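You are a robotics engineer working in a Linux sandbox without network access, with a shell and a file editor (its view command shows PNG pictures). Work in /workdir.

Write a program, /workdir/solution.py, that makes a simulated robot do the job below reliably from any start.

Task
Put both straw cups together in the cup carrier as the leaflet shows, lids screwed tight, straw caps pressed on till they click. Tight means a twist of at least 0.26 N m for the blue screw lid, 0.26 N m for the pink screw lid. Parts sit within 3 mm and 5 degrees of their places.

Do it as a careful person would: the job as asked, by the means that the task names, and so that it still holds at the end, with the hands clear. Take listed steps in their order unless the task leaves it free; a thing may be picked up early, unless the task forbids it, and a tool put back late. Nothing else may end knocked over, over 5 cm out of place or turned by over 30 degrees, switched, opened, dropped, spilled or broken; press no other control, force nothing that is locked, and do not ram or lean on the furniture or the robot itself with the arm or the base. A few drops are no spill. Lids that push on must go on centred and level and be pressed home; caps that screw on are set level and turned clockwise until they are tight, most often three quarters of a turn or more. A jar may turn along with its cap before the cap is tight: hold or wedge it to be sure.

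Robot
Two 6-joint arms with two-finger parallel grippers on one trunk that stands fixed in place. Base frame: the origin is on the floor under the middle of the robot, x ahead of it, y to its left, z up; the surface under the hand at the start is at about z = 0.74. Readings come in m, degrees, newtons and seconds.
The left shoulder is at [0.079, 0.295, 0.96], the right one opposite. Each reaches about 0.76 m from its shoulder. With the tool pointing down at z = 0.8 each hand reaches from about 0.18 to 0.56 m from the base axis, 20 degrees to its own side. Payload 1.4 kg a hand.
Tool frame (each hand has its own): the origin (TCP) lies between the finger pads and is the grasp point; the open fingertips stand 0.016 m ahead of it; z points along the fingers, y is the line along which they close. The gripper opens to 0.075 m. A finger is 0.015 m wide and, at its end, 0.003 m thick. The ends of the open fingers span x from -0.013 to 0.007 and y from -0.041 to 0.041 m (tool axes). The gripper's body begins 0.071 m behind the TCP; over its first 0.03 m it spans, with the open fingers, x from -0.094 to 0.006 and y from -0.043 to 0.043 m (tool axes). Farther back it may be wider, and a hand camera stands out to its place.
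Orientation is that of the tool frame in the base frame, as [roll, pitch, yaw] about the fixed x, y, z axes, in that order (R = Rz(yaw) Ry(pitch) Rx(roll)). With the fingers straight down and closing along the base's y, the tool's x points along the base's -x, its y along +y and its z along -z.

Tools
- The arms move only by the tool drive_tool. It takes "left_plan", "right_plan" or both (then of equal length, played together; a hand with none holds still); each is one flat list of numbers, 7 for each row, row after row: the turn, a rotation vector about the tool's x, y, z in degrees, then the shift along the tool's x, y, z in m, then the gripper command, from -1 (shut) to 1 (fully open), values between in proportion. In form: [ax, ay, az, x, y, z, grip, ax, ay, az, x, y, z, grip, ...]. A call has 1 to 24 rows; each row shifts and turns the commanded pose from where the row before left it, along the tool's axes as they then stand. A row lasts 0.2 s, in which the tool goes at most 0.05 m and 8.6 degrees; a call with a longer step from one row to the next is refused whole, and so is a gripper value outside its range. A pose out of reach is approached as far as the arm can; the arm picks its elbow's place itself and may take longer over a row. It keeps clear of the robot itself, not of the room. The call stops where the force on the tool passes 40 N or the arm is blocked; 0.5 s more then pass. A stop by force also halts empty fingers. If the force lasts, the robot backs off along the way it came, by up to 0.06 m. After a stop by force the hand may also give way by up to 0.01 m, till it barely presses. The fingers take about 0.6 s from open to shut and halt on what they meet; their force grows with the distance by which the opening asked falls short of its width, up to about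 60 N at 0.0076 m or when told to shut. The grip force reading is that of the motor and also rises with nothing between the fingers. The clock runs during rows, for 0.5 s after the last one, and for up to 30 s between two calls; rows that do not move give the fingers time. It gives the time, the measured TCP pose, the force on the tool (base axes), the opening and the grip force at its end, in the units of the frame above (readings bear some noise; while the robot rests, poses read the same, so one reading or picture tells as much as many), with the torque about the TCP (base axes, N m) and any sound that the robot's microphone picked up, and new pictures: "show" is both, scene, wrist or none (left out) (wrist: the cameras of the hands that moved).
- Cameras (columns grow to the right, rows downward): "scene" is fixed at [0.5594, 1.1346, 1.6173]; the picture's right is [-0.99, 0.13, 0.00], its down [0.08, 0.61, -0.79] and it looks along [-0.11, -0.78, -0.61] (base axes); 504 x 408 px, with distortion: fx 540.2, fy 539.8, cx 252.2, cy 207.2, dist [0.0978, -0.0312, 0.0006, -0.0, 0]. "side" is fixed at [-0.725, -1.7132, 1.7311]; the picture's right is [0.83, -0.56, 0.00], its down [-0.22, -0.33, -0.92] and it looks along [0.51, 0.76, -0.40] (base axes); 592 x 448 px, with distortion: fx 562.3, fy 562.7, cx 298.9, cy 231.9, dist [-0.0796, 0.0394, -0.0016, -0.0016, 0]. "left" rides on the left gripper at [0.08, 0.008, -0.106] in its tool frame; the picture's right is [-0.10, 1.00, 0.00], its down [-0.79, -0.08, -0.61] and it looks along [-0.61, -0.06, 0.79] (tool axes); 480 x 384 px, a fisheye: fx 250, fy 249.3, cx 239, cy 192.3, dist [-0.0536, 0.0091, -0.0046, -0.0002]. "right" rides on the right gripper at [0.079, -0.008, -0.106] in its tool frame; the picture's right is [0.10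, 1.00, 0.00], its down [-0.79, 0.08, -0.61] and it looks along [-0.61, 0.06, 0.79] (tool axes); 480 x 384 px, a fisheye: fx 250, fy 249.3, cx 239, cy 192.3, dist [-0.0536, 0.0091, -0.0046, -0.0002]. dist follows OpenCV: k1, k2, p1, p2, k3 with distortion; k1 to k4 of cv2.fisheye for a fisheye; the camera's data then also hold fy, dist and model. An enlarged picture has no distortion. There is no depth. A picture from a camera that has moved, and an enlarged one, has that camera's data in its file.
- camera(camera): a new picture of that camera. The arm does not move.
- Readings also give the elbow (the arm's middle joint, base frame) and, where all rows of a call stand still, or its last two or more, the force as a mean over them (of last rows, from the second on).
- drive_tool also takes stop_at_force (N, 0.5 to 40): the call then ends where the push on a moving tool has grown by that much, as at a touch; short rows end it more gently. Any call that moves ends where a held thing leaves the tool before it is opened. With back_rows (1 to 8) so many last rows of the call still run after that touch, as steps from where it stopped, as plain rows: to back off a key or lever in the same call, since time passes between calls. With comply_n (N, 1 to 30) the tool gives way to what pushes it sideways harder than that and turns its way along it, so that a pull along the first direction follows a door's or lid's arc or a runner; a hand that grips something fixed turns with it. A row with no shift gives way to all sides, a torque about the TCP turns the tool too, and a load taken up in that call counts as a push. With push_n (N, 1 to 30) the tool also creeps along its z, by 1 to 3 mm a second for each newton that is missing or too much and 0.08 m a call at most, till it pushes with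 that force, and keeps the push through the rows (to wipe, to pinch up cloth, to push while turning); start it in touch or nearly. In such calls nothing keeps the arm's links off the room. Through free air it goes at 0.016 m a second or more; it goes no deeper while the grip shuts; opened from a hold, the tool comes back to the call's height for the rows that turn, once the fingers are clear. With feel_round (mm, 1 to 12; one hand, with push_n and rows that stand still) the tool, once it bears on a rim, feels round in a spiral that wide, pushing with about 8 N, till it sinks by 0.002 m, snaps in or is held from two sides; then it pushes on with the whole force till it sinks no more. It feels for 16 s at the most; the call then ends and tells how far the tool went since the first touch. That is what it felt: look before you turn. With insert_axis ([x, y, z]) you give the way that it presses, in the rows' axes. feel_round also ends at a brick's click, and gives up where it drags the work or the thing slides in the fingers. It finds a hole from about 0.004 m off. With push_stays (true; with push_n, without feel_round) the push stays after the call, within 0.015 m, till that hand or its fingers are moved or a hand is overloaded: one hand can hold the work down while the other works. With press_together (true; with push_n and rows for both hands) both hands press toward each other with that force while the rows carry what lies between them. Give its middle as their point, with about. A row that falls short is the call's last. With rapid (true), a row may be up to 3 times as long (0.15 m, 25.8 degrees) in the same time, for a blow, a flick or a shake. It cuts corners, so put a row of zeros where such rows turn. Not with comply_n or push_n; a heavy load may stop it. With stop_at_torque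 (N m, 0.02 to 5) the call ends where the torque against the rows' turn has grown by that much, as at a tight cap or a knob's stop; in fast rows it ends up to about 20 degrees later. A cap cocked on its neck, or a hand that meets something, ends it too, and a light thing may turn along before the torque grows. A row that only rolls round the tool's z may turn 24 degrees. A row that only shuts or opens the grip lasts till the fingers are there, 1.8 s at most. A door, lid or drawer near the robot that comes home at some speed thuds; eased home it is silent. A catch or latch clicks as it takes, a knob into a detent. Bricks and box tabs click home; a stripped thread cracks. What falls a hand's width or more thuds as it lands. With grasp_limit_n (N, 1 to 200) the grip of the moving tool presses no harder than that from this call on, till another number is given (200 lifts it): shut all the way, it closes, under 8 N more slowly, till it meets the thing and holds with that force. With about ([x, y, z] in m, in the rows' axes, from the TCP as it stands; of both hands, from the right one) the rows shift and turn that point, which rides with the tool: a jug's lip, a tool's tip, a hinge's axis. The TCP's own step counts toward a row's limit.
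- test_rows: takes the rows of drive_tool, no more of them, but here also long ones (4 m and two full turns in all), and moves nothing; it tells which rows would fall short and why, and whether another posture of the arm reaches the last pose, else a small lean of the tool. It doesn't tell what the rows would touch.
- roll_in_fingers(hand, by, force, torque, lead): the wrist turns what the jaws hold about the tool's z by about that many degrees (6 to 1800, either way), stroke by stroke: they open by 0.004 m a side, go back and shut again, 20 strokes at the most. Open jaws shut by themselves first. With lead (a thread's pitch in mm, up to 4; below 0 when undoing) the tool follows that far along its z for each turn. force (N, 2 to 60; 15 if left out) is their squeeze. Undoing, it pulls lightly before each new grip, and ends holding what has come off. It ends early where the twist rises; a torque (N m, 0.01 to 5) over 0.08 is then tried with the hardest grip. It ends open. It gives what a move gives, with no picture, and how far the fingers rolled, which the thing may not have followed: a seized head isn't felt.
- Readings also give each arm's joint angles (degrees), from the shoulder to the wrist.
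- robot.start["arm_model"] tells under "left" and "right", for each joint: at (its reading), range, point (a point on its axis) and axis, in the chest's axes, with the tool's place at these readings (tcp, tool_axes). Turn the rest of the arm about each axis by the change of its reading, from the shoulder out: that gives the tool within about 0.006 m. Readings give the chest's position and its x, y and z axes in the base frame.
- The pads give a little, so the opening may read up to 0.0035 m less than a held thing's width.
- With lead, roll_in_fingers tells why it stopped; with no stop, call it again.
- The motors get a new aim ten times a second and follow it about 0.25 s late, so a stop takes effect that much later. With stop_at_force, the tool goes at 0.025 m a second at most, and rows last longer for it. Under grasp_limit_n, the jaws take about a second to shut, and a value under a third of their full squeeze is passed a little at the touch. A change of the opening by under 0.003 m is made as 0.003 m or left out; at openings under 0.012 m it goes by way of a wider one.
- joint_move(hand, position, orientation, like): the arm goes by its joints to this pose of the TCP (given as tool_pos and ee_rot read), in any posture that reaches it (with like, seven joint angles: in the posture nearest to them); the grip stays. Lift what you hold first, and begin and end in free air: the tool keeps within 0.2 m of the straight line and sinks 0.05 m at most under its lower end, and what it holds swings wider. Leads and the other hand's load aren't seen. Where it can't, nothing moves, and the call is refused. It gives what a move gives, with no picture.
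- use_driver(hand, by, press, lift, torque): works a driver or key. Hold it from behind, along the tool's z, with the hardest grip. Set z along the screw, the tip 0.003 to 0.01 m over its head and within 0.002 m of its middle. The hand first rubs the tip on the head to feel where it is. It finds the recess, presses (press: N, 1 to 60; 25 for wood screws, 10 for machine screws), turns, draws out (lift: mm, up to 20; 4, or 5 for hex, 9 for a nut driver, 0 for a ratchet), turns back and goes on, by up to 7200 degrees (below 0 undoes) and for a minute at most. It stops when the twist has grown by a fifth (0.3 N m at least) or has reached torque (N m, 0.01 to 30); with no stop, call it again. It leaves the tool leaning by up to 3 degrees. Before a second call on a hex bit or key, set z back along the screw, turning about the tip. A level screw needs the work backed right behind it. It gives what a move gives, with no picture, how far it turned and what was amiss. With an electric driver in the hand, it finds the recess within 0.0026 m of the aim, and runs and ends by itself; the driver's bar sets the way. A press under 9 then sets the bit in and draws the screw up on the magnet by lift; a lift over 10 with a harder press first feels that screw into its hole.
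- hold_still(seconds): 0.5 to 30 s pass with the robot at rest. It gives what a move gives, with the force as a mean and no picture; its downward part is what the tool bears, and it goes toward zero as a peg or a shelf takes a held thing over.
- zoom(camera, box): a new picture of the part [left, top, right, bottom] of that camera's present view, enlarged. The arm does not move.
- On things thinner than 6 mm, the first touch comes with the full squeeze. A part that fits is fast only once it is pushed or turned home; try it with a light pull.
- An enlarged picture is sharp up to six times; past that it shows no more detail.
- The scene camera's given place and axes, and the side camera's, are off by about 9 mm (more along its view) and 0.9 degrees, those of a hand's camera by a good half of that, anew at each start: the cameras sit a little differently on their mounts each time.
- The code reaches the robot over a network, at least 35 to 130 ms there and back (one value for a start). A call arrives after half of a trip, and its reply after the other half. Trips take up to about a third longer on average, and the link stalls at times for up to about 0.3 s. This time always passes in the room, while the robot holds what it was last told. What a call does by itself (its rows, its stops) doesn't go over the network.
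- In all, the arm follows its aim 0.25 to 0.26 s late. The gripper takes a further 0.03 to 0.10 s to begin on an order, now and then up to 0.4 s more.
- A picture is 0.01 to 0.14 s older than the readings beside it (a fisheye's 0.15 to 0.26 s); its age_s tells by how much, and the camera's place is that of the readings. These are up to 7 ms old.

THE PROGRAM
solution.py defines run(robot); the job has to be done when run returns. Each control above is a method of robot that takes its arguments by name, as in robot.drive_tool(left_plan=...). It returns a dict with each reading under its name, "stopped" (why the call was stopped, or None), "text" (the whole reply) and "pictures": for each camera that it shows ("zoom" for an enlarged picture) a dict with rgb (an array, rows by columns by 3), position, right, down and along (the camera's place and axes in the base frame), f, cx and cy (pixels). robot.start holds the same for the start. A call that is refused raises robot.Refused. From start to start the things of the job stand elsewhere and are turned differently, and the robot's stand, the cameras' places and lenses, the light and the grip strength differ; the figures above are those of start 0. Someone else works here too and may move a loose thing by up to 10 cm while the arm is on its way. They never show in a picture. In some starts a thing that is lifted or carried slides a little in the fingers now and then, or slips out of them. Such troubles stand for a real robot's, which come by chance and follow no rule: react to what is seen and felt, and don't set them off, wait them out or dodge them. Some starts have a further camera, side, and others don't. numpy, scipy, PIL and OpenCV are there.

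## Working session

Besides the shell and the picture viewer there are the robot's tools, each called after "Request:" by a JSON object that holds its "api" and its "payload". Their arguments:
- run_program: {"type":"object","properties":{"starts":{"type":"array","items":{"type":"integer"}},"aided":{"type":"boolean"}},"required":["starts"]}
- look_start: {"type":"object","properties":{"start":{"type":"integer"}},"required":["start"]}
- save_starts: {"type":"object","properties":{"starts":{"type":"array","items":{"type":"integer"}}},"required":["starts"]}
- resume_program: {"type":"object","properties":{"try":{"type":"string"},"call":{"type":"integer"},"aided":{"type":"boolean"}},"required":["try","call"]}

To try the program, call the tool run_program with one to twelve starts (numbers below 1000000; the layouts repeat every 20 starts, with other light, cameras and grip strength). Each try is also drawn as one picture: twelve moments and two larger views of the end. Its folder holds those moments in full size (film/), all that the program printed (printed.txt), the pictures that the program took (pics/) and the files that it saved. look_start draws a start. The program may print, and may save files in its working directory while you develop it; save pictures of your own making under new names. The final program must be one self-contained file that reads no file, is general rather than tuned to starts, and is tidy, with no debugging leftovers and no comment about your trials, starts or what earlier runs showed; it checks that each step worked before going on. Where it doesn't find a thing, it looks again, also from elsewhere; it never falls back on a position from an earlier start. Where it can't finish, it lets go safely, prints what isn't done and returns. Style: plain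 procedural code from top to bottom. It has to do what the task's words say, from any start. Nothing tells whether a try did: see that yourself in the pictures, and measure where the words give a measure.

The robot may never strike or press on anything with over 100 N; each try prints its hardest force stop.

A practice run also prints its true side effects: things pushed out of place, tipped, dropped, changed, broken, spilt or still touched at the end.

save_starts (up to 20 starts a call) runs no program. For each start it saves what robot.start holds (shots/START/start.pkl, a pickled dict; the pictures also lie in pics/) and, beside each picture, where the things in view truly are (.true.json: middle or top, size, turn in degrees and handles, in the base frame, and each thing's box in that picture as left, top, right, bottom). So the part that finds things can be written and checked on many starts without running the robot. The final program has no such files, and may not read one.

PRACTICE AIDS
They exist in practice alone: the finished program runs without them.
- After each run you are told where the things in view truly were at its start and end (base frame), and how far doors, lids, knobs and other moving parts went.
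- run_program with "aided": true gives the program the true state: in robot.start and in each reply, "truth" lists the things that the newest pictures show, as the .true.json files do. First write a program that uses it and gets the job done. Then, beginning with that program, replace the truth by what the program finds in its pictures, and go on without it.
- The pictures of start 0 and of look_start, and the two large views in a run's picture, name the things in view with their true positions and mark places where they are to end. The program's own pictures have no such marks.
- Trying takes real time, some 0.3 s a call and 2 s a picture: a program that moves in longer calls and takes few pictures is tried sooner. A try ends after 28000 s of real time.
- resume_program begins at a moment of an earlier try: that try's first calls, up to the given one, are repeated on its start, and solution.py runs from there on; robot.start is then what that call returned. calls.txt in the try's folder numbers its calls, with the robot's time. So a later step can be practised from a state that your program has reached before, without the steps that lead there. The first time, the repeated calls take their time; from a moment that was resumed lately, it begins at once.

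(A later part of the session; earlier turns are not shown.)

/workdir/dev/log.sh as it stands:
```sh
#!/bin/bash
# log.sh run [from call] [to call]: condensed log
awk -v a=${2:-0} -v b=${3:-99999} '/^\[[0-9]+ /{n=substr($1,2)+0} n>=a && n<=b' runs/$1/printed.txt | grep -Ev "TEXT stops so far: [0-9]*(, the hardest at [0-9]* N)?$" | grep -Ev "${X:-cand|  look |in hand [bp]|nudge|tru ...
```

View /workdir/runs/033_start64/film.png

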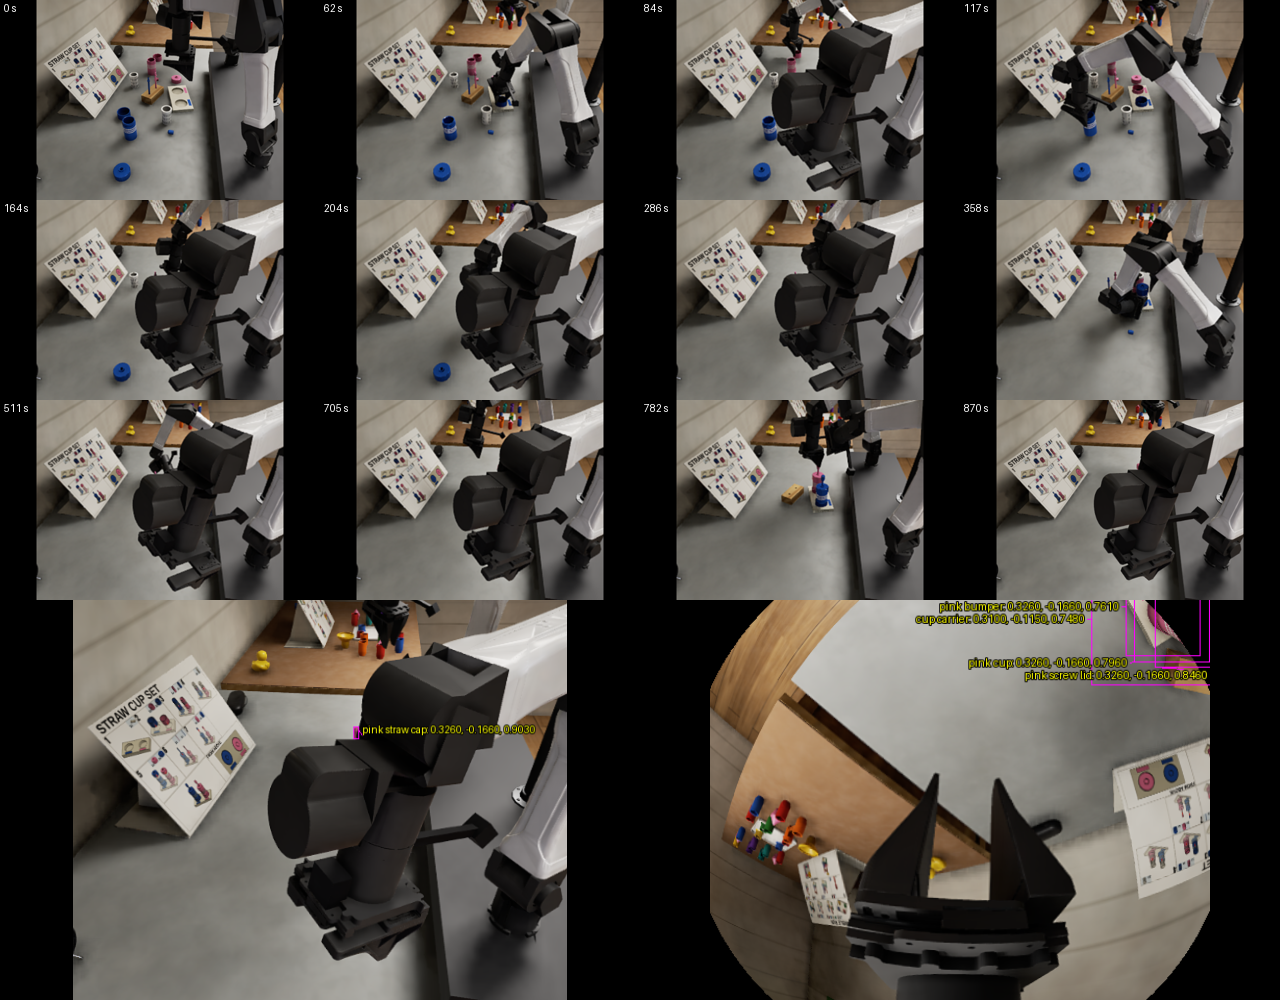

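```bash
cd /workdir; X='cand|truth|turned' W=150 dev/log.sh 033_start64 620 733 | cut -c1-150
```

```text
[624 758s]   look r innov [ 0.  -0.  -0.1  0.1 -0.8 -0.1] bcup:14/0.5 blid:65/0.3 plid:71/0.9 bstraw:48/0.9 pstraw:70/0.7 bcap:63/0.8 pcap:61/0.8 
[624 758s]   look l innov [-0.1 -0.1 -0.  -0.6  0.4  0.1] carrier:10/0.8 stand:54/0.9 pbumper:12/0.7 pcup:22/1.0 blid:66/0.9 plid:149/0.9 bstraw:14/1.
[624 758s] STATE pink cap False
[624 758s] settled? pink cap [-0.18  0.37  1.05] 0.9 1.7
[624 758s] click 'right', 0.013, tilt=5) (0.01171495234160085, 30)
[628 768s]   look r innov [ 0.1 -0.1  0.   0.1 -0.9 -0.4] carrier:293/1.0 stand:144/0.9 bbumper:91/0.6 pbumper:98/0.5 bcup:72/0.7 pcup:87/0.9 blid:105
[630 770s]   look r innov [ 0.1 -0.3  0.1 -0.2  0.4 -0.3] carrier:232/1.0 stand:61/0.9 bbumper:58/0.3 pbumper:56/0.3 bcup:14/0.1 blid:78/1.0 plid:73/1
[632 777s] stand by left 65 (14.4, 0.28, 68, 80)
[636 777s]    in hand pink cap 0.86 [22] 0 0
[636 777s]   look r innov [ 0.2  0.1  0.1 -0.1 -0.4 -0. ] carrier:235/1.0 stand:53/0.8 bbumper:59/0.4 pbumper:56/0.3 bcup:15/0.3 blid:79/0.9 plid:128/
[636 777s]   look l innov [-0.2 -0.1 -0.1  0.3  0.5 -0.6] carrier:13/0.8 stand:51/1.0 pcup:17/0.7 plid:138/1.0 pstraw:46/1.0 bcap:48/0.9 pcap:21/0.7 
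[636 777s] align pink cap [-0.84  0.93 -0.25] 1.5
[637 779s]    nudge [0.88 0.45 4.16] [0.   0.   0.   0.21 0.   0.  ]
[638 780s]    nudge [0.96 0.24 4.26] [ 0.    0.    0.    0.2   0.   -0.23]
[639 781s]    nudge [-0.7  -0.19  4.28] [ 0.    0.   -0.15  0.    0.    0.15]
[644 782s]   look r innov [ 0.2 -0.1  0.1  0.3 -0.3 -0.5] carrier:235/1.0 stand:47/0.9 bbumper:59/0.3 pbumper:55/0.3 bcup:14/0.3 blid:78/1.0 plid:133/
[644 782s]   look l innov [-0.2 -0.  -0.1  0.3  0.4 -1. ] carrier:14/0.9 stand:51/1.0 pcup:17/0.7 plid:137/1.0 pstraw:71/0.9 bcap:48/0.9 pcap:26/0.7 
[644 782s] align pink cap [-0.27  0.01  5.18] 0.6
[646 786s]    press 12 [ 1.8  0.4 10.7]
[647 788s]    TEXT heard: snap
[647 788s]    press 20 [ 0.5  0.  17.2]
[654 792s]   look r innov [ 0.1 -0.   0.1  0.2 -1.  -0.1] carrier:237/1.0 stand:88/0.8 bbumper:59/0.3 pbumper:54/0.3 bcup:11/0.3 blid:76/0.9 plid:136/
[654 792s]   look l innov [-0.1 -0.1  0.  -1.2  1.3  0.6] carrier:14/0.8 stand:51/1.0 pcup:20/0.8 plid:136/1.0 pstraw:48/0.9 bcap:38/1.0 pcap:74/0.9 
[654 792s] STATE pink cap False
[654 792s] settled? pink cap [-0.05 -0.02 -0.06] 0.0 2.6
[654 792s] click 'right', 0.013, tilt=5) (0.0475998161797142, 30)
[658 799s]   look r innov [ 0.  -0.2  0.1 -0.2  0.2 -0.1] carrier:300/1.0 stand:160/0.9 bbumper:93/0.5 pbumper:91/0.5 bcup:73/0.8 pcup:60/0.9 blid:99/
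[660 802s]   look r innov [ 0.1 -0.1  0.1 -0.4  0.1 -0.1] carrier:231/1.0 stand:61/0.9 bbumper:59/0.3 pbumper:54/0.3 bcup:14/0.1 blid:78/0.9 plid:73/0
[663 809s] stand by left 67 (14.0, 0.28, 68, 79)
[667 809s]    in hand pink cap 0.9 [21] 0 0
[667 809s]   look r innov [-0.   0.1  0.   0.1  0.4  0. ] carrier:235/1.0 stand:45/0.9 bbumper:59/0.3 pbumper:54/0.4 bcup:14/0.2 blid:81/0.9 plid:136/
[667 809s]   look l innov [-0.  -0.   0.1 -0.1  0.1 -0.6] carrier:11/0.8 stand:49/1.0 pcup:18/0.6 plid:147/1.0 pstraw:44/0.9 bcap:44/0.9 pcap:28/0.5 
[667 809s] align pink cap [ 1.8   1.   -1.43] 2.5
[668 812s]    nudge [-0.76  0.15  6.82] [ 0.    0.    0.   -0.13 -0.15  0.  ]
[669 813s]    nudge [-0.32 -0.52  6.62] [ 0.    0.    0.   -0.11  0.   -0.33]
[670 814s]    nudge [-0.54 -0.23  6.72] [ 0.    0.    0.   -0.12  0.    0.  ]
[675 815s]   look r innov [ 0.1 -0.  -0.  -0.4 -0.2 -0.5] carrier:236/1.0 stand:49/0.9 bbumper:59/0.3 pbumper:57/0.3 bcup:14/0.1 blid:78/1.0 plid:138/
[675 815s]   look l innov [-0.1 -0.  -0.  -0.2 -0.3 -0.5] carrier:11/0.8 stand:49/1.0 pcup:18/0.5 plid:140/1.0 pstraw:72/0.3 bcap:46/0.9 pcap:33/0.5 
[675 815s] align pink cap [-0.77 -0.39  5.92] 0.6
[675 815s]    nudge [-0.77 -0.39  5.92] [ 0.    0.    0.   -0.18  0.    0.  ]
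[676 817s]    nudge [-0.54 -0.72  5.92] [ 0.    0.    0.   -0.18  0.   -0.41]
[677 818s]    nudge [-0.39 -0.2   5.93] [ 0.    0.    0.   -0.09  0.    0.  ]
[682 819s]   look r innov [ 0.1  0.   0.  -0.3 -0.2 -0.3] carrier:236/1.0 stand:51/0.9 bbumper:59/0.3 pbumper:57/0.3 bcup:14/0.1 blid:78/0.9 plid:136/
[682 819s]   look l innov [-0.1 -0.2 -0.   0.2 -0.3 -0.7] carrier:10/0.9 stand:49/1.0 pcup:16/0.6 plid:138/1.0 pstraw:72/0.3 bcap:45/0.9 pcap:33/0.5 
[682 819s] align pink cap [-0.9  -0.46  6.07] 0.7
[682 819s]    nudge [-0.9  -0.46  6.07] [ 0.    0.    0.   -0.21  0.    0.  ]
[683 821s]    nudge [-1.01 -0.27  6.17] [ 0.    0.    0.   -0.22  0.    0.22]
[684 822s]    nudge [0.57 0.92 5.73] [ 0.    0.    0.19  0.   -0.17  0.  ]
[689 823s]   look r innov [-0.  -0.2 -0.1 -0.6 -0.  -0.2] carrier:236/1.0 stand:53/0.9 bbumper:59/0.4 pbumper:57/0.3 bcup:14/0.1 blid:78/0.9 plid:135/
[689 823s]   look l innov [-0.1 -0.2 -0.  -0.5 -0.2 -1.1] carrier:10/0.9 stand:49/1.0 pcup:13/0.6 plid:136/0.9 pstraw:67/0.4 bcap:45/0.9 pcap:32/0.5 
[689 823s] align pink cap [-0.52 -0.5   4.69] 1.3
[689 823s]    nudge [-0.52 -0.5   4.69] [ 0.    0.    0.   -0.15  0.   -0.21]
[690 825s]    nudge [-0.62 -0.5   4.69] [ 0.    0.    0.   -0.17  0.   -0.17]
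[691 826s]    nudge [-0.62 -0.4   4.69] [ 0.    0.    0.   -0.16  0.   -0.08]
[696 827s]   look r innov [ 0.  -0.1  0.  -0.4 -0.1 -0.1] carrier:235/1.0 stand:51/0.9 bbumper:59/0.3 pbumper:58/0.3 bcup:14/0.2 blid:79/1.0 plid:134/
[696 827s]   look l innov [-0.1 -0.2 -0.1 -0.8  0.1 -0.8] carrier:10/0.9 stand:49/1.0 pcup:13/0.5 plid:138/0.9 pstraw:67/0.4 bcap:47/0.9 pcap:32/0.7 
[696 827s] align pink cap [-0.69 -0.42  4.88] 1.4
[696 827s]    nudge [-0.69 -0.42  4.88] [ 0.    0.    0.   -0.17  0.   -0.06]
[697 829s]    nudge [-0.58 -0.31  4.88] [ 0.    0.    0.   -0.14  0.    0.  ]
[698 830s]    nudge [1.45 0.22 4.86] [ 0.    0.    0.29  0.    0.   -0.47]
[706 835s]   look r innov [-0.1  0.   0.1  0.5 -0.6  0.2] carrier:234/1.0 stand:117/0.8 bbumper:59/0.3 pbumper:55/0.4 bcup:11/0.4 blid:76/0.9 plid:111
[706 835s]   look l innov [-0.1  0.1 -0.  -1.   1.9  2.1] carrier:12/0.7 stand:49/1.0 pcup:19/0.8 plid:136/0.9 pstraw:42/0.9 bcap:30/0.9 pcap:75/0.9 
[706 835s] STATE pink cap False
[706 835s] settled? pink cap [-0.07  0.05  0.2 ] 0.0 8.4
[706 835s] click 'right', 0.013, tilt=5) (0.010933064092644029, 30)
[710 843s]   look r innov [ 0.   0.  -0.2  0.2 -0.9 -0.1] carrier:286/0.9 stand:141/0.9 bbumper:91/0.5 pbumper:93/0.4 bcup:66/0.7 pcup:99/1.0 blid:105
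[712 845s]   look r innov [ 0.1 -0.1  0.   0.6 -0.5 -0.1] carrier:235/1.0 stand:63/0.8 bbumper:60/0.3 pbumper:58/0.3 bcup:16/0.2 blid:80/1.0 plid:73/0
[715 853s] stand by left 60 (15.5, 0.34, 55, 86)
[719 853s]    in hand pink cap 0.88 [24] 0 0
[719 853s]   look r innov [ 0.   0.   0.2  0.1  0.2 -0.5] carrier:235/1.0 stand:58/0.9 bbumper:57/0.4 pbumper:58/0.4 bcup:16/0.1 pcup:10/0.5 blid:79/0
[719 853s]   look l innov [ 0.1 -0.   0.1  0.2  1.4 -0. ] carrier:102/0.9 stand:59/0.9 pbumper:46/0.5 pcup:39/0.6 blid:28/1.0 plid:179/0.9 pstraw:32/0
[719 853s] align pink cap [-4.81 -0.88 -2.09] 8.7
[724 855s]   look r innov [ 0.1 -0.2  0.2 -0.2  0.3  0. ] carrier:236/1.0 stand:51/0.8 bbumper:59/0.3 pbumper:57/0.4 bcup:14/0.1 blid:78/0.9 plid:129/
[724 855s]   look l innov [-0.1 -0.  -0.  -0.4  0.2 -0.3] carrier:101/0.9 stand:59/1.0 pbumper:47/0.5 pcup:39/0.6 blid:27/1.0 plid:176/0.9 pstraw:42/0
[724 855s] align pink cap [0.08 0.21 2.24] 0.2
[731 860s]   look r innov [ 0.   0.   0.1 -0.5  0.2 -0. ] carrier:238/1.0 stand:93/0.9 bbumper:59/0.3 pbumper:54/0.4 bcup:11/0.3 blid:77/0.9 plid:137/
[731 860s]   look l innov [ 0.   0.  -0.1 -0.   0.5  0.5] carrier:92/0.8 stand:57/1.0 pbumper:45/0.5 pcup:19/0.8 blid:23/1.0 plid:161/1.0 pstraw:31/1.
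[731 860s] STATE pink cap False
[731 860s] settled? pink cap [-0.11 -0.05 -0.04] 0.0 0.7
[731 860s] STATE pink cap True
Both cups are together.
[733 870s] real 4793
```

```bash
cd /workdir; cat src/g_skills.py
```

```text
# ---------------------------------------------------------------- picking and setting

BUMPER_SQUEEZED = 0.051
GRIP_FORCE = {"cup": 30, "basket": 25, "lid": 40, "straw": 35, "cap": 30}
TOLERANCE = {"bumper": 0.001, "cup": 0.001, "basket": 0.0013, "lid": 0.0008, "straw": 0.0006, "cap": 0.0006}
# How far over its seat a part may come to rest before it is let go or fastened.
PROUD = {"bumper": 0, "cup": 0, "basket": 0.004, "lid": 0.0055, "straw": 0, "cap": 0.001}
# The depths at which a part is looked at as it goes in.
STAGES = {"bumper": (0.006,), "cup": (0.006, 0.016), "basket": (0.006, 0.016), "lid": (0.006,),
          "straw": (0.006, 0.016, 0.074), "cap": (0.006,)}
# Where to aim, in millimetres across and along the jaws, as one try follows another.
AIMS = [(0, 0), (0, 0), (1, 0), (-1, 0), (0, 1), (0, -1), (2, 0), (-2, 0)]


def pinch_point(tool):
    return tool[0] + PINCH * tool[1][:, 2]


def close_up(name, point):
    return point, WIDTH[things[name]["kind"]] / 2 + 0.018


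def reach(robot, hand, goal):
    """Move to a pose through free air, and again while the readings say that it was missed."""
    for within in (0.0016, 0.0016, 0.0018, 0.0022, 0.0026, 0.003):
        if np.linalg.norm(pinch_point(true_pose(hand)) - pinch_point(goal)) < within:
            return
        move(robot, hand, goal)
    if np.linalg.norm(pinch_point(true_pose(hand)) - pinch_point(goal)) > 0.008:
        raise Trouble(f"the {hand} hand does not get there")


def expect(robot, name, hand, *spots):
    """Look at a part that stands somewhere. It has to show, unless it lies behind something."""
    part, seen = things[name], look(robot, hand, *spots)
    eye = compose(true_pose(hand), arms[hand]["mount"])[0]
    others = [thing for other, thing in known().items() if other != name]
    behind = not part["on"] and hidden(edges_of(part, eye)[0], eye, others).mean() > 0.5
    if part["lost"] or name not in seen and not behind:
        part["lost"] = True
        raise Trouble("it is not where it was")


def holding(hand, kind):
    return kind == "bumper" or arms[hand]["gap"] > WIDTH[kind] - 0.0055


def pinch(robot, name, grip, force):
    """Shut the fingers on a part, which then rides with the hand."""
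    part, hand = things[name], grip.hand
    if part["kind"] == "bumper":
        set_gap(robot, hand, BUMPER_SQUEEZED)
    else:
        shut(robot, hand, force)
    if not holding(hand, part["kind"]):
        part["lost"] = True
        raise Trouble("the fingers missed it")
    p, R = compose(inverse(true_pose(hand)), part["pose"])
    part.update(held=hand, grip=grip, in_hand=(p - point_on((p, R), grip.height) * [0, 1, 0], R), pivot=grip.height, loose=3)


def let_go(robot, name, gap):
    part = things[name]
    hand = part["held"]
    part.update(held=None, pivot=0, doubt=freedom(part, 2, 8))
    jostled(name)
    set_gap(robot, hand, gap)


def approach(robot, name, grip, spin, hover=HOVER):
    """Bring the open fingers round a part. The other hand makes room, unless it holds something."""
    hand = grip.hand

    def over(height):
        return shifted(grasp_pose(things[name]["pose"], grip, spin), height * UP)

    if arms[other_hand(hand)]["grip"] > -1:
        park(robot, other_hand(hand))
    arms[hand]["grip"] = 2 * opening(things[name]["kind"], grip.skew) / WIDE_OPEN - 1
    travel(robot, hand, over(hover))
    expect(robot, name, hand, (pinch_point(over(0)), 0.05))
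    if np.linalg.norm((true_pose(hand)[0] - over(0)[0])[:2]) > 0.004:
        move(robot, hand, over(hover - 0.008))
    move(robot, hand, over(0.002))
    expect(robot, name, hand)
    reach(robot, hand, over(0))


def check_hold(robot, name, *spots):
    """Look at a held part and make sure that it is still there. Returns the names of the things seen."""
    part = things[name]
    hand, kind = part["held"], part["kind"]
    if kind == "straw" and part["loose"] > 0.5:
        spots += ((point_on(held_pose(name), 0.11), 0.025),)
    seen = look(robot, hand, *spots) if holding(hand, kind) else []
    if name not in seen and part["loose"] < 1 and holding(hand, kind) and arms[hand]["squeeze"] > 0.3:
        part["loose"] = 3
        seen = look(robot, hand, *spots)
    if not holding(hand, kind) or kind == "bumper" and name not in seen:
        part.update(pose=resting(kind, pinch_point(true_pose(hand))), lost=True)
        let_go(robot, name, opening(kind))
        raise Trouble("it has slipped out of the fingers")
    return seen


def held_pose(name):
    return compose(true_pose(things[name]["held"]), things[name]["in_hand"])


def pick(robot, name, grip, spin):
    """Grip a part and lift it clear."""
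    part = things[name]
    part["tried"].append(grip)
    approach(robot, name, grip, spin)
    pinch(robot, name, grip, GRIP_FORCE.get(part["kind"]))
    jostled(name)
    lift = way_out(part["kind"], part["on"]) * (part["pose"][1][:, 2] if part["on"] == BASE[name] else UP)
    part.update(on=None, turned=0)
    move(robot, grip.hand, shifted(true_pose(grip.hand), lift), 0.07)
    check_hold(robot, name, close_up(name, held_pose(name)[0]))


def tool_for(name, pose, like):
    """The tool pose, turned much like another, that puts a held part at a pose."""
    p, R = things[name]["in_hand"]
    turned = swing(like[1] @ R[:, 2], pose[1][:, 2]) @ like[1]
    return pose[0] - turned @ p, turned


def withdraw(robot, name):
    """Let go of a part, take the fingers up and see how it has come to rest."""
    part = things[name]
    hand, height = part["held"], PINCH_HEIGHT[part["kind"]]
    let_go(robot, name, max(arms[hand]["gap"], WIDTH[part["kind"]]) + 0.014)
    rise(robot, hand, 0.035)
    if part["on"]:
        part.update(pivot=height, doubt=doubt_of([2, 2, 0], [2, 2, 2]))
    expect(robot, name, hand, close_up(name, point_on(part["pose"], height)))


def set_down(robot, name, places):
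    """Leave a held part on the table, at the first of some poses that the hand can reach."""
    part = things[name]
    hand, grip = part["held"], part["grip"]
    for pose in places:
        for _, spin in grips_at(name, pose, None, [grip]).values():
            travel(robot, hand, shifted(grasp_pose(pose, grip, spin), 0.025 * UP))
            check_hold(robot, name)
            follow(robot, {hand: line(hand, shifted(grasp_pose(pose, grip, spin), -0.001 * UP))}, 0.04)
            part["pose"] = pose
            withdraw(robot, name)
            return
    raise Trouble("there is no place to set it down")


def put_aside(robot, name):
    """Leave a held part at any free place, standing if it can stand."""
    kind, spots = things[name]["kind"], free_spots(name)
    rests = [(heading, 90) for heading in range(0, 360, 30)]
    rests.insert(len(rests) * (kind == "straw"), (0, 0))
    set_down(robot, name, (resting(kind, spot, *rest) for rest in rests for spot in spots))


def landing(name, aim):
    """Where a held part's foot lands beside a point if the shoulder alone lowers it, and its height over it.

    Also how a degree of each joint changes these three, and the foot's shift for each metre of height.
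    """
    hand, foot = things[name]["held"], held_pose(name)[0]
    points, axes, _ = chain(hand, joints_for(hand, true_pose(hand)))
    moves = np.radians(np.cross(axes, foot - points))
    arc = moves[1] / moves[1, 2]
    along_arc = np.eye(3) - np.outer(arc * [1, 1, 0], UP)
    return along_arc @ (foot - aim), moves @ along_arc.T, arc


def nudge(robot, hand, offset, effects):
    """Cancel a small offset with the one or two joints that can do so most exactly."""
    options = []
    for joints in [*combinations((0, 2, 3, 4, 5), 1), *combinations((0, 2, 3, 4, 5), 2)]:
        turns, lever = np.zeros(6), effects[list(joints), :2]
        turns[list(joints)] = np.linalg.solve(lever @ lever.T + 0.0004 ** 2 * np.eye(len(joints)), -lever @ offset[:2])
        after = offset + turns @ effects
        slop = (turns != 0) * np.where(turns * arms[hand]["lag"] > 0, 0.04, 0.1) * np.linalg.norm(effects[:, :2], axis=1)
        spoilt = np.r_[after[:2], slop, 0.0003 * turns, max(0, abs(after[2] - 0.0045) - 0.002)]
        options.append((spoilt @ spoilt, turns))
    turns = min(options, key=lambda option: option[0])[1]
    trace("   nudge", 1000 * offset, turns)
    turn_joints(robot, hand, turns)
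    arms[hand]["aim"] = arms[hand]["q"] + arms[hand]["lag"] + SAG


def watch_mouth(robot, name):
    """Look at a held part and at the opening that it is to enter. Returns the pose in which it meets that."""
    seen = check_hold(robot, name, close_up(name, mouth_of(name)[0]))
    if lost(BASE[name]) or not set(seen) & set(stack_under(BASE[name])):
        things["carrier"]["lost"] = True
        raise Trouble("its place is not where it was")
    return mouth_of(name)


def align(robot, name, like, bias=0):
    """Bring a held part just over its opening, looking at both until they line up."""
    hand, kind = things[name]["held"], things[name]["kind"]
    for _ in range(5):
        aim, R = shifted(watch_mouth(robot, name), bias)
        offset, _, arc = landing(name, aim)
        miss, lean = np.hypot(*offset[:2]), angle(held_pose(name)[1][:, 2], R[:, 2])
        trace("align", name, 1000 * offset, round(lean, 1), "in hand", 1000 * point_on(things[name]["in_hand"], things[name]["pivot"]))
        if miss > 0.045:
            raise Trouble("its place has moved")
        if miss > 0.004 or lean > 2.5 or not 0.001 < offset[2] < 0.008:
            over = tool_for(name, (aim + 0.0045 * arc, R), like)
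            if (miss > 0.005 or lean > 4) and not things[name]["on"]:
                move(robot, hand, shifted(over, 0.007 * UP))
            move(robot, hand, over, 0.05)
        elif miss < TOLERANCE[kind]:
            return
        for _ in range(3):
            offset, effects, _ = landing(name, aim)
            if np.hypot(*offset[:2]) < 0.6 * TOLERANCE[kind]:
                break
            nudge(robot, hand, offset, effects)


def sink(robot, name, depth):
    """Lower a lined-up part by the shoulder alone, to so deep in its opening."""
    for most in (0.016, 0.004):
        offset, effects, _ = landing(name, mouth_of(name)[0])
        if depth + offset[2] > 0.0015:
            turn_joints(robot, things[name]["held"], np.eye(6)[1] * -min(depth + offset[2], most) / effects[1, 2])


def enter(robot, name, like):
    """Lower a lined-up part into its opening and on to its seat. Returns whether it got there."""
    part = things[name]
    hand, kind = part["held"], part["kind"]
    for depth in STAGES[kind]:
        if depth == STAGES[kind][0]:
            sink(robot, name, depth)
        else:
            follow(robot, {hand: line(hand, tool_for(name, shifted(mouth_of(name), -depth * UP), like))}, 0.05)
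        part["loose"] = 0.7
        jostled(BASE[name], 0.7)
        miss = -watch_mouth(robot, name)[0] + held_pose(name)[0]
        trace("entering", name, 1000 * miss, arms[hand]["force"])
        if miss[2] > -max(0.0015, depth - 0.008) or np.hypot(*miss[:2]) > 0.005 + 0.08 * max(0, depth - 0.016):
            return False
    for slack in (0.003, 0.006):
        follow(robot, {hand: line(hand, tool_for(name, shifted(seat_of(name), -0.001 * UP), like))}, 0.06)
        trace("down", name, 1000 * (held_pose(name)[0] - seat_of(name)[0]), arms[hand]["force"])
        if (held_pose(name)[0] - seat_of(name)[0])[2] < PROUD[kind] + slack:
            return True
    return False


def lift_out(robot, name):
    """Take a held part up till it is clear of its opening."""
    part = things[name]
    above = held_pose(name)[0] - seat_of(name)[0]
    lift = way_out(part["kind"], BASE[name]) - above[2] if np.hypot(*above[:2]) < 0.05 else 0
    rise(robot, part["held"], max(lift, 0.012))
    part["loose"] = 3
    jostled(BASE[name])


def insert(robot, name):
    """Carry a held part to its opening, put it in and let go."""
    part, seat = things[name], seat_of(name)
    axis = part["in_hand"][1][:, 2]
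    grip = part["grip"]._replace(tilt=np.degrees(np.arctan2(-axis[0], -axis[2])))
    ways = {} if grip.skew else grips_at(name, seat, BASE[name], [grip])
    if not ways:
        raise Trouble("this grip does not reach its place")
    like = grasp_pose(seat, grip, ways[grip][1])
    travel(robot, part["held"], tool_for(name, shifted(seat, way_out(part["kind"], BASE[name]) * UP), like))
    if part["kind"] in SLENDER:
        stand_by(robot, name)
    part["loose"] = 3
    jaws = unit(like[1][:, 1] * [1, 1, 0])
    for across, along in AIMS:
        align(robot, name, like, (across * np.cross(UP, jaws) + along * jaws) / 1000)
        if enter(robot, name, like):
            part.update(pose=shifted(seat_of(name), thread_left(name) * UP), on=BASE[name])
            withdraw(robot, name)
            return
        lift_out(robot, name)
    raise Trouble("it does not go in")


def settled(name):
    """Whether a part rests on its seat. If so, the map takes the part's height and axis from that."""
    part, seat = things[name], seat_of(name)
    kind = part["kind"]
    height = STRAW_PIVOT if kind == "straw" else PINCH_HEIGHT[kind]
    miss, lean = point_on(part["pose"], height) - point_on(seat, height), angle(part["pose"][1][:, 2], seat[1][:, 2])
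    if part["on"] == BASE[name]:  # dev
        trace("settled?", name, 1000 * miss, round(lean, 1), round(angle(part["pose"][1][:, 2], UP), 1))
    astray = np.hypot(*miss[:2]) > (0.008 if kind == "lid" else 0.004)
    amiss = astray or abs(miss[2] - PROUD[kind] / 2) > PROUD[kind] / 2 + 0.004 or lean > (8 if kind in SLENDER else 5)
    if part["on"] != BASE[name] or amiss and not part["turned"]:
        return False
    part.update(pose=shifted(home_pose(name), miss * [1, 1, 0]), pivot=0, doubt=freedom(part, 1))
    return True


# ---------------------------------------------------------------- fastening
# A lid is run down its thread with one hand; once it is snug, the cup turns along. Then the other
# hand holds the cup. The twist that is read holds the wrist's friction too, so twice the least is asked.

TIGHT = 0.26
THREAD_TURN = 455
THREAD_HEIGHT = 0.0045
FREE_TURNING = 560


def thread_left(name):
    """How far a lid has yet to sink on its thread."""
    part = things[name]
    return (part["kind"] == "lid") * THREAD_HEIGHT * max(0, 1 - part.get("turned", 0) / THREAD_TURN)


def arc(name, grip, first, last):
    """The path along which a grip turns round a lid."""
    spins = np.linspace(first, last, 2 + int(abs(last - first) / 3))
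    return {grip.hand: [joints_for(grip.hand, grasp_pose(things[name]["pose"], grip, spin)) for spin in spins]}


def regrip(robot, name, grip, spin, first):
    """Let go of a lid and take the fingers back to where a stroke begins."""
    let_go(robot, name, WIDE_OPEN)
    move_freely(robot, arc(name, grip, spin, first))
    expect(robot, name, grip.hand)
    reach(robot, grip.hand, grasp_pose(things[name]["pose"], grip, first))


def screw(robot, name):
    """Turn a lid clockwise in long strokes, pressing the cup down so that it stays."""
    lid = things[name]
    grip, first, last = plan_stroke(name)
    trace("screw", grip, first, last)
    approach(robot, name, grip, first)
    while True:
        pinch(robot, name, grip, 60)
        last = max(last, first - 20 - FREE_TURNING + lid["turned"])
        follow(robot, arc(name, grip, first, last), force=14)
        trace("   turned", arms[grip.hand]["force"], arms[grip.hand]["torque"])
        lid["turned"] += first - last
        lid["pose"] = np.r_[lid["pose"][0][:2], seat_of(name)[0][2] + thread_left(name)], np.eye(3)
        unload(robot, grip.hand)
        trace("stroke", lid["turned"], lid["pose"][0])
        if lid["turned"] >= FREE_TURNING:
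            break
        regrip(robot, name, grip, last, first)
    withdraw(robot, name)


def wring(robot, poses, twist):
    """Command the holding and the turning hand to their poses, each set ahead by its side of a twist."""
    aims = {}
    for (hand, pose), side in zip(poses.items(), (-1, 1)):
        q = true_joints(hand, pose)
        aims[hand] = np.linspace(arms[hand]["aim"], q + SAG + deflection(hand, q, 0, side * twist), 3)[1:]
        arms[hand]["lag"] = np.zeros(6)
    send(robot, aims)


def tighten(robot, name, hold, side, grip, first):
    """Hold a cup with one hand and turn its lid with the other, step by step, until it is tight."""
    lid, holder, hand = things[name], hold.hand, grip.hand
    approach(robot, name, hold, side, HOLD_HOVER)
    shut(robot, holder, 35)
    jostled(name)
    if not holding(holder, "cup"):
        raise Trouble("the fingers missed its cup")
    approach(robot, name, grip, first)
    for _ in range(15):
        pinch(robot, name, grip, 60)
        fixed, (p, R), axis, twist = true_pose(holder), true_pose(hand), lid["pose"][0], 0
        for turn in range(3, SHORT_STROKE + 4, 2):
            wring(robot, {holder: fixed, hand: (axis + about("z", -turn) @ (p - axis), about("z", -turn) @ R)}, twist)
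            twist = max(0, arms[hand]["torque"][2])
            trace("   wring", turn, arms[hand]["force"], arms[hand]["torque"], arms[holder]["force"], arms[holder]["torque"], arms[hand]["gap"], arms[holder]["gap"], 1000 * (true_pose(holder)[0] - fixed[0]), 1000 * (true_pose(hand)[0] - p))
            if twist > 2 * TIGHT:
                lid["tight"] = True
                break
        wring(robot, {holder: fixed, hand: true_pose(hand)}, 0)
        trace("stroke", turn, twist)
        if lid.get("tight"):
            break
        regrip(robot, name, grip, first - turn, first)
    withdraw(robot, name)
    park(robot, hand)
    set_gap(robot, holder, WIDE_OPEN)
    rise(robot, holder, HOLD_HOVER)


def click(robot, name):
    """Take a cap anew from above, set its straw upright and press, ever harder, until the cap is heard to snap on."""
    cap = things[name]
    ways = grips_at(name, cap["pose"], cap["on"], [Grip(hand, 0.013, tilt) for hand in HANDS for tilt in range(-20, 60, 5)])
    if not ways:
        raise Trouble("no hand can press it")
    grip = min(ways, key=lambda grip: ways[grip][0] + abs(grip.tilt - 5) / 5)
    hand = grip.hand
    trace("click", grip, ways[grip])
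    approach(robot, name, grip, ways[grip][1])
    pinch(robot, name, grip, 50)
    stand_by(robot, name)
    align(robot, name, true_pose(hand))
    sink(robot, name, 0.0005)
    things[BASE[name]]["pose"] = seat_of(BASE[name])
    cap["pose"], pose = seat_of(name), true_pose(hand)
    if not snapped():
        for force in (12, 20, 28, 34, 39):
            press(robot, hand, force, pose)
            trace("   press", force, arms[hand]["force"])
            if snapped() or arms[hand]["force"][2] > 34:
                break
        unload(robot, hand, pose)
    cap["pressed"] += 1
    withdraw(robot, name)


def snapped():
    return any("snap" in sound or "click" in sound for sound in heard)
```

```bash
cd /workdir; wc -l src/*.py; cat src/a_base.py
```

```text
   232 src/a_base.py
   452 src/b_vision.py
   317 src/c_motion.py
   255 src/d_look.py
   314 src/e_find.py
   229 src/f_plan.py
   428 src/g_skills.py
   120 src/h_job.py
  2347 total
"""Put two straw cups together in their carrier.

The hand cameras find the parts by fitting their known outlines. The same fit tells where
each hand truly is, so the arms' errors are learnt on the way. Lengths are in metres (shape
tables in millimetres), angles in degrees unless a rotation vector holds them.
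"""
import re
from collections import namedtuple
from contextlib import suppress
from itertools import combinations, product

import cv2
import numpy as np
from scipy.linalg import block_diag
from scipy.spatial.distance import cdist
from scipy.spatial.transform import Rotation

TABLE = 0.74
UP = np.array([0.0, 0.0, 1.0])
HANDS = ("left", "right")
COLOURS = ("blue", "pink")

things = {}
arms = {}
errors = {}
heard = []
berth = {"arms": 0}
chance = np.random.default_rng(0)


class Trouble(Exception):
    """A step did not work out."""


# ---------------------------------------------------------------- geometry

def rot(vector):
    return cv2.Rodrigues(np.asarray(vector, float))[0]


def rotvec(R):
    return Rotation.from_matrix(R).as_rotvec()


def about(axis, degrees):
    return rot(np.radians(degrees) * np.eye(3)["xyz".index(axis)])


def unit(v):
    return v / (np.linalg.norm(v, axis=-1, keepdims=True) + 1e-12)


def skew(v):
    return np.array([[0, -v[2], v[1]], [v[2], 0, -v[0]], [-v[1], v[0], 0]])


def angle(a, b):
    return np.degrees(np.arccos(np.clip(unit(a) @ unit(b), -1, 1)))


def swing(a, b):
    """The shortest turn that takes direction a to direction b."""
    return rot(unit(np.cross(a, b)) * np.radians(angle(a, b)))


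def compose(a, b):
    return a[0] + a[1] @ b[0], a[1] @ b[1]


def inverse(a):
    return -a[1].T @ a[0], a[1].T


def shifted(pose, by):
    return pose[0] + by, pose[1]


def point_on(pose, height):
    return pose[0] + height * pose[1][:, 2]


def twisted(pose, twist):
    return pose[0] + twist[3:], rot(twist[:3]) @ pose[1]


def twist_between(a, b):
    return np.r_[rotvec(b[1] @ a[1].T), b[0] - a[0]]


# ---------------------------------------------------------------- the arms' kinematics

SIDE = {"left": 1, "right": -1}
FINGERS_DOWN = np.diag([-1.0, 1.0, -1.0])
WRIST_TO_TCP = np.array([-0.044, 0.0, -0.1663])
STRAIGHT_ELBOW = 13.76
SAFE_ELBOW = 47
JOINT_LOW = np.array([-140.0, -62, 18, -88, -88, -118])
JOINT_HIGH = np.array([140.0, 118, 175, 88, 88, 118])


def arm_base(hand):
    return np.array([0.06, 0.3 * SIDE[hand], 0.96])


def chain(hand, q):
    """A point on each joint's axis, the axes, and the tool's pose."""
    base = arm_base(hand)
    R1 = about("z", q[0])
    shoulder = base + 0.02 * R1[:, 0]
    elbow = shoulder + 0.264 * (R1 @ about("y", q[1]))[:, 2]
    forearm_end = elbow + R1 @ about("y", q[1] + q[2] - 90) @ [0.245, 0, 0.06]
    R4 = R1 @ about("y", q[1] + q[2] + q[3] - 180)
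    wrist = forearm_end - 0.074 * R4[:, 2]
    R6 = R4 @ about("x", q[4]) @ about("z", q[5])
    points = np.array([base, shoulder, elbow, forearm_end, wrist, wrist])
    axes = np.array([UP, R1[:, 1], R1[:, 1], R1[:, 1], R4[:, 0], R6[:, 2]])
    return points, axes, (wrist + R6 @ WRIST_TO_TCP, R6 @ FINGERS_DOWN)


def tool_at(hand, q):
    return chain(hand, q)[2]


def jacobian(hand, q):
    points, axes, (tcp, _) = chain(hand, q)
    return np.vstack([axes.T, np.cross(axes, tcp - points).T])


def joints_for(hand, pose):
    """The joint angles for a tool pose; out of reach, the arm points there with a straight elbow."""
    G = pose[1] @ FINGERS_DOWN
    w = pose[0] - G @ WRIST_TO_TCP - arm_base(hand)
    turn = np.degrees(np.arctan2(w[1], w[0]))
    M = about("z", -turn) @ G
    pitch = np.arctan2(M[0, 2], M[2, 2])
    lean, roll = -np.arcsin(np.clip(M[1, 2], -1, 1)), np.arctan2(M[1, 0], M[1, 1])
    out, up = np.hypot(w[0], w[1]) - 0.02 + 0.074 * np.sin(pitch), w[2] + 0.074 * np.cos(pitch)
    span, upper, fore = np.hypot(out, up), 0.264, np.hypot(0.245, 0.06)
    bend = np.arccos(np.clip((span ** 2 - upper ** 2 - fore ** 2) / (2 * upper * fore), -1, 1))
    lift = np.arctan2(out, up) - np.arctan2(fore * np.sin(bend), upper + fore * np.cos(bend))
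    lift, bend, pitch, lean, roll = np.degrees([lift, bend, pitch, lean, roll])
    elbow = bend + STRAIGHT_ELBOW
    return np.array([turn, lift, elbow, pitch - lift - elbow + 180, lean, roll])


def joint_room(q):
    """Degrees to the nearest joint limit; a nearly straight elbow counts as one."""
    return min((q - JOINT_LOW).min(), (JOINT_HIGH - q).min(), (q[2] - 30) / 2)


# ---------------------------------------------------------------- where the hands truly are
# The true pose differs from the read one by a twist. That twist is a Gaussian process over
# the postures: offsets and slow drifts of the joints, their play, and errors of the mounts.

JOINT_OFFSET = np.radians([1.0, 1.0, 1.2, 2.0, 2.0, 3.0])
JOINT_DRIFT = np.radians([0.3, 0.4, 0.4, 0.5, 0.5, 0.5])
JOINT_PLAY = np.radians([0.15, 0.12, 0.12, 0.2, 0.2, 0.25])
MOUNT_ERROR = np.r_[np.radians([0.7, 0.7, 0.7]), 0.003, 0.003, 0.003]
TOOL_ERROR = np.r_[np.radians([0.7, 0.7, 0.7]), 0.001, 0.001, 0.001]
LOOSE_ERROR = np.r_[np.radians([0.3, 0.3, 0.3]), 0.001, 0.001, 0.001]
MAP_ERROR = np.r_[0, 0, np.radians(3), 0.02, 0.02, 0.005]


def posture(hand, q):
    """What the error process needs to know about a posture."""
    tcp, R = tool_at(hand, q)

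    def lever(point):
        return np.block([[np.eye(3), np.zeros((3, 3))], [-skew(tcp - point), np.eye(3)]])

    J = jacobian(hand, q)
    fixed = np.hstack([J * JOINT_OFFSET, lever(arm_base(hand)) * MOUNT_ERROR,
                       np.kron(np.eye(2), R) * TOOL_ERROR])
    return dict(hand=hand, q=q, J=J, fixed=fixed, map=lever([0.45, 0, TABLE]) * MAP_ERROR,
                travel=arms[hand]["travel"] + abs(q - arms[hand]["q"]))


def covariance(rows, columns):
    def stack(postures, key):
        return np.array([p[key] for p in postures])

    def outer(key, weight=None):
        a, b = stack(rows, key), stack(columns, key)
        if weight is None:
            return np.einsum("aik,bjk->aibj", a, b)
        return np.einsum("aik,abk,bjk->aibj", a, weight, b)

    apart = stack(rows, "q")[:, None] - stack(columns, "q")
    near = np.exp(-0.5 * ((apart / 45) ** 2).sum(2))
    moved = abs(stack(rows, "travel")[:, None] - stack(columns, "travel"))
    joints = near[..., None] * JOINT_DRIFT ** 2 + np.exp(-moved / 6) * JOINT_PLAY ** 2
    own = outer("fixed") + outer("J", joints) + np.einsum("ab,ij->aibj", near, np.diag(LOOSE_ERROR ** 2))
    same = stack(rows, "hand")[:, None] == stack(columns, "hand")
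    return (own * same[:, None, :, None] + outer("map")).reshape(6 * len(rows), -1)


def learn(fixes):
    """Take in fixes: postures with the information on their twist, and that times the twist (evidence)."""
    own = [[fix for fix in errors.get("fixes", []) + fixes if fix["hand"] == hand] for hand in HANDS]
    fixes = [fix for series in own for fix in series[:6] + series[6:][-34:]]
    known = block_diag(*[fix["information"] for fix in fixes])
    gain = np.linalg.inv(np.eye(len(known)) + known @ covariance(fixes, fixes))
    errors.update(fixes=fixes, weights=gain @ np.concatenate([fix["evidence"] for fix in fixes]), certainty=gain @ known)


def errors_at(postures):
    """The expected twists from the read poses to the true ones, and their covariance."""
    prior = covariance(postures, postures)
    if not errors:
        return np.zeros((len(postures), 6)), prior
    link = covariance(postures, errors["fixes"])
    return (link @ errors["weights"]).reshape(-1, 6), prior - link @ errors["certainty"] @ link.T


def true_pose(hand, q=None):
    q = arms[hand]["q"] if q is None else q
    return twisted(tool_at(hand, q), errors_at([posture(hand, q)])[0][0])


def true_joints(hand, pose):
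    """The joint readings at which the tool truly has this pose."""
    q = joints_for(hand, pose)
    for _ in range(2):
        q = joints_for(hand, twisted(pose, -errors_at([posture(hand, q)])[0][0]))
    return q


def overreach(hand, q):
    """By how many degrees the elbow has to be straighter than is good: near its full reach, an arm strays from its readings."""
    return 0 if q[2] > SAFE_ELBOW + 20 else max(0, SAFE_ELBOW - true_joints(hand, tool_at(hand, q))[2])
```

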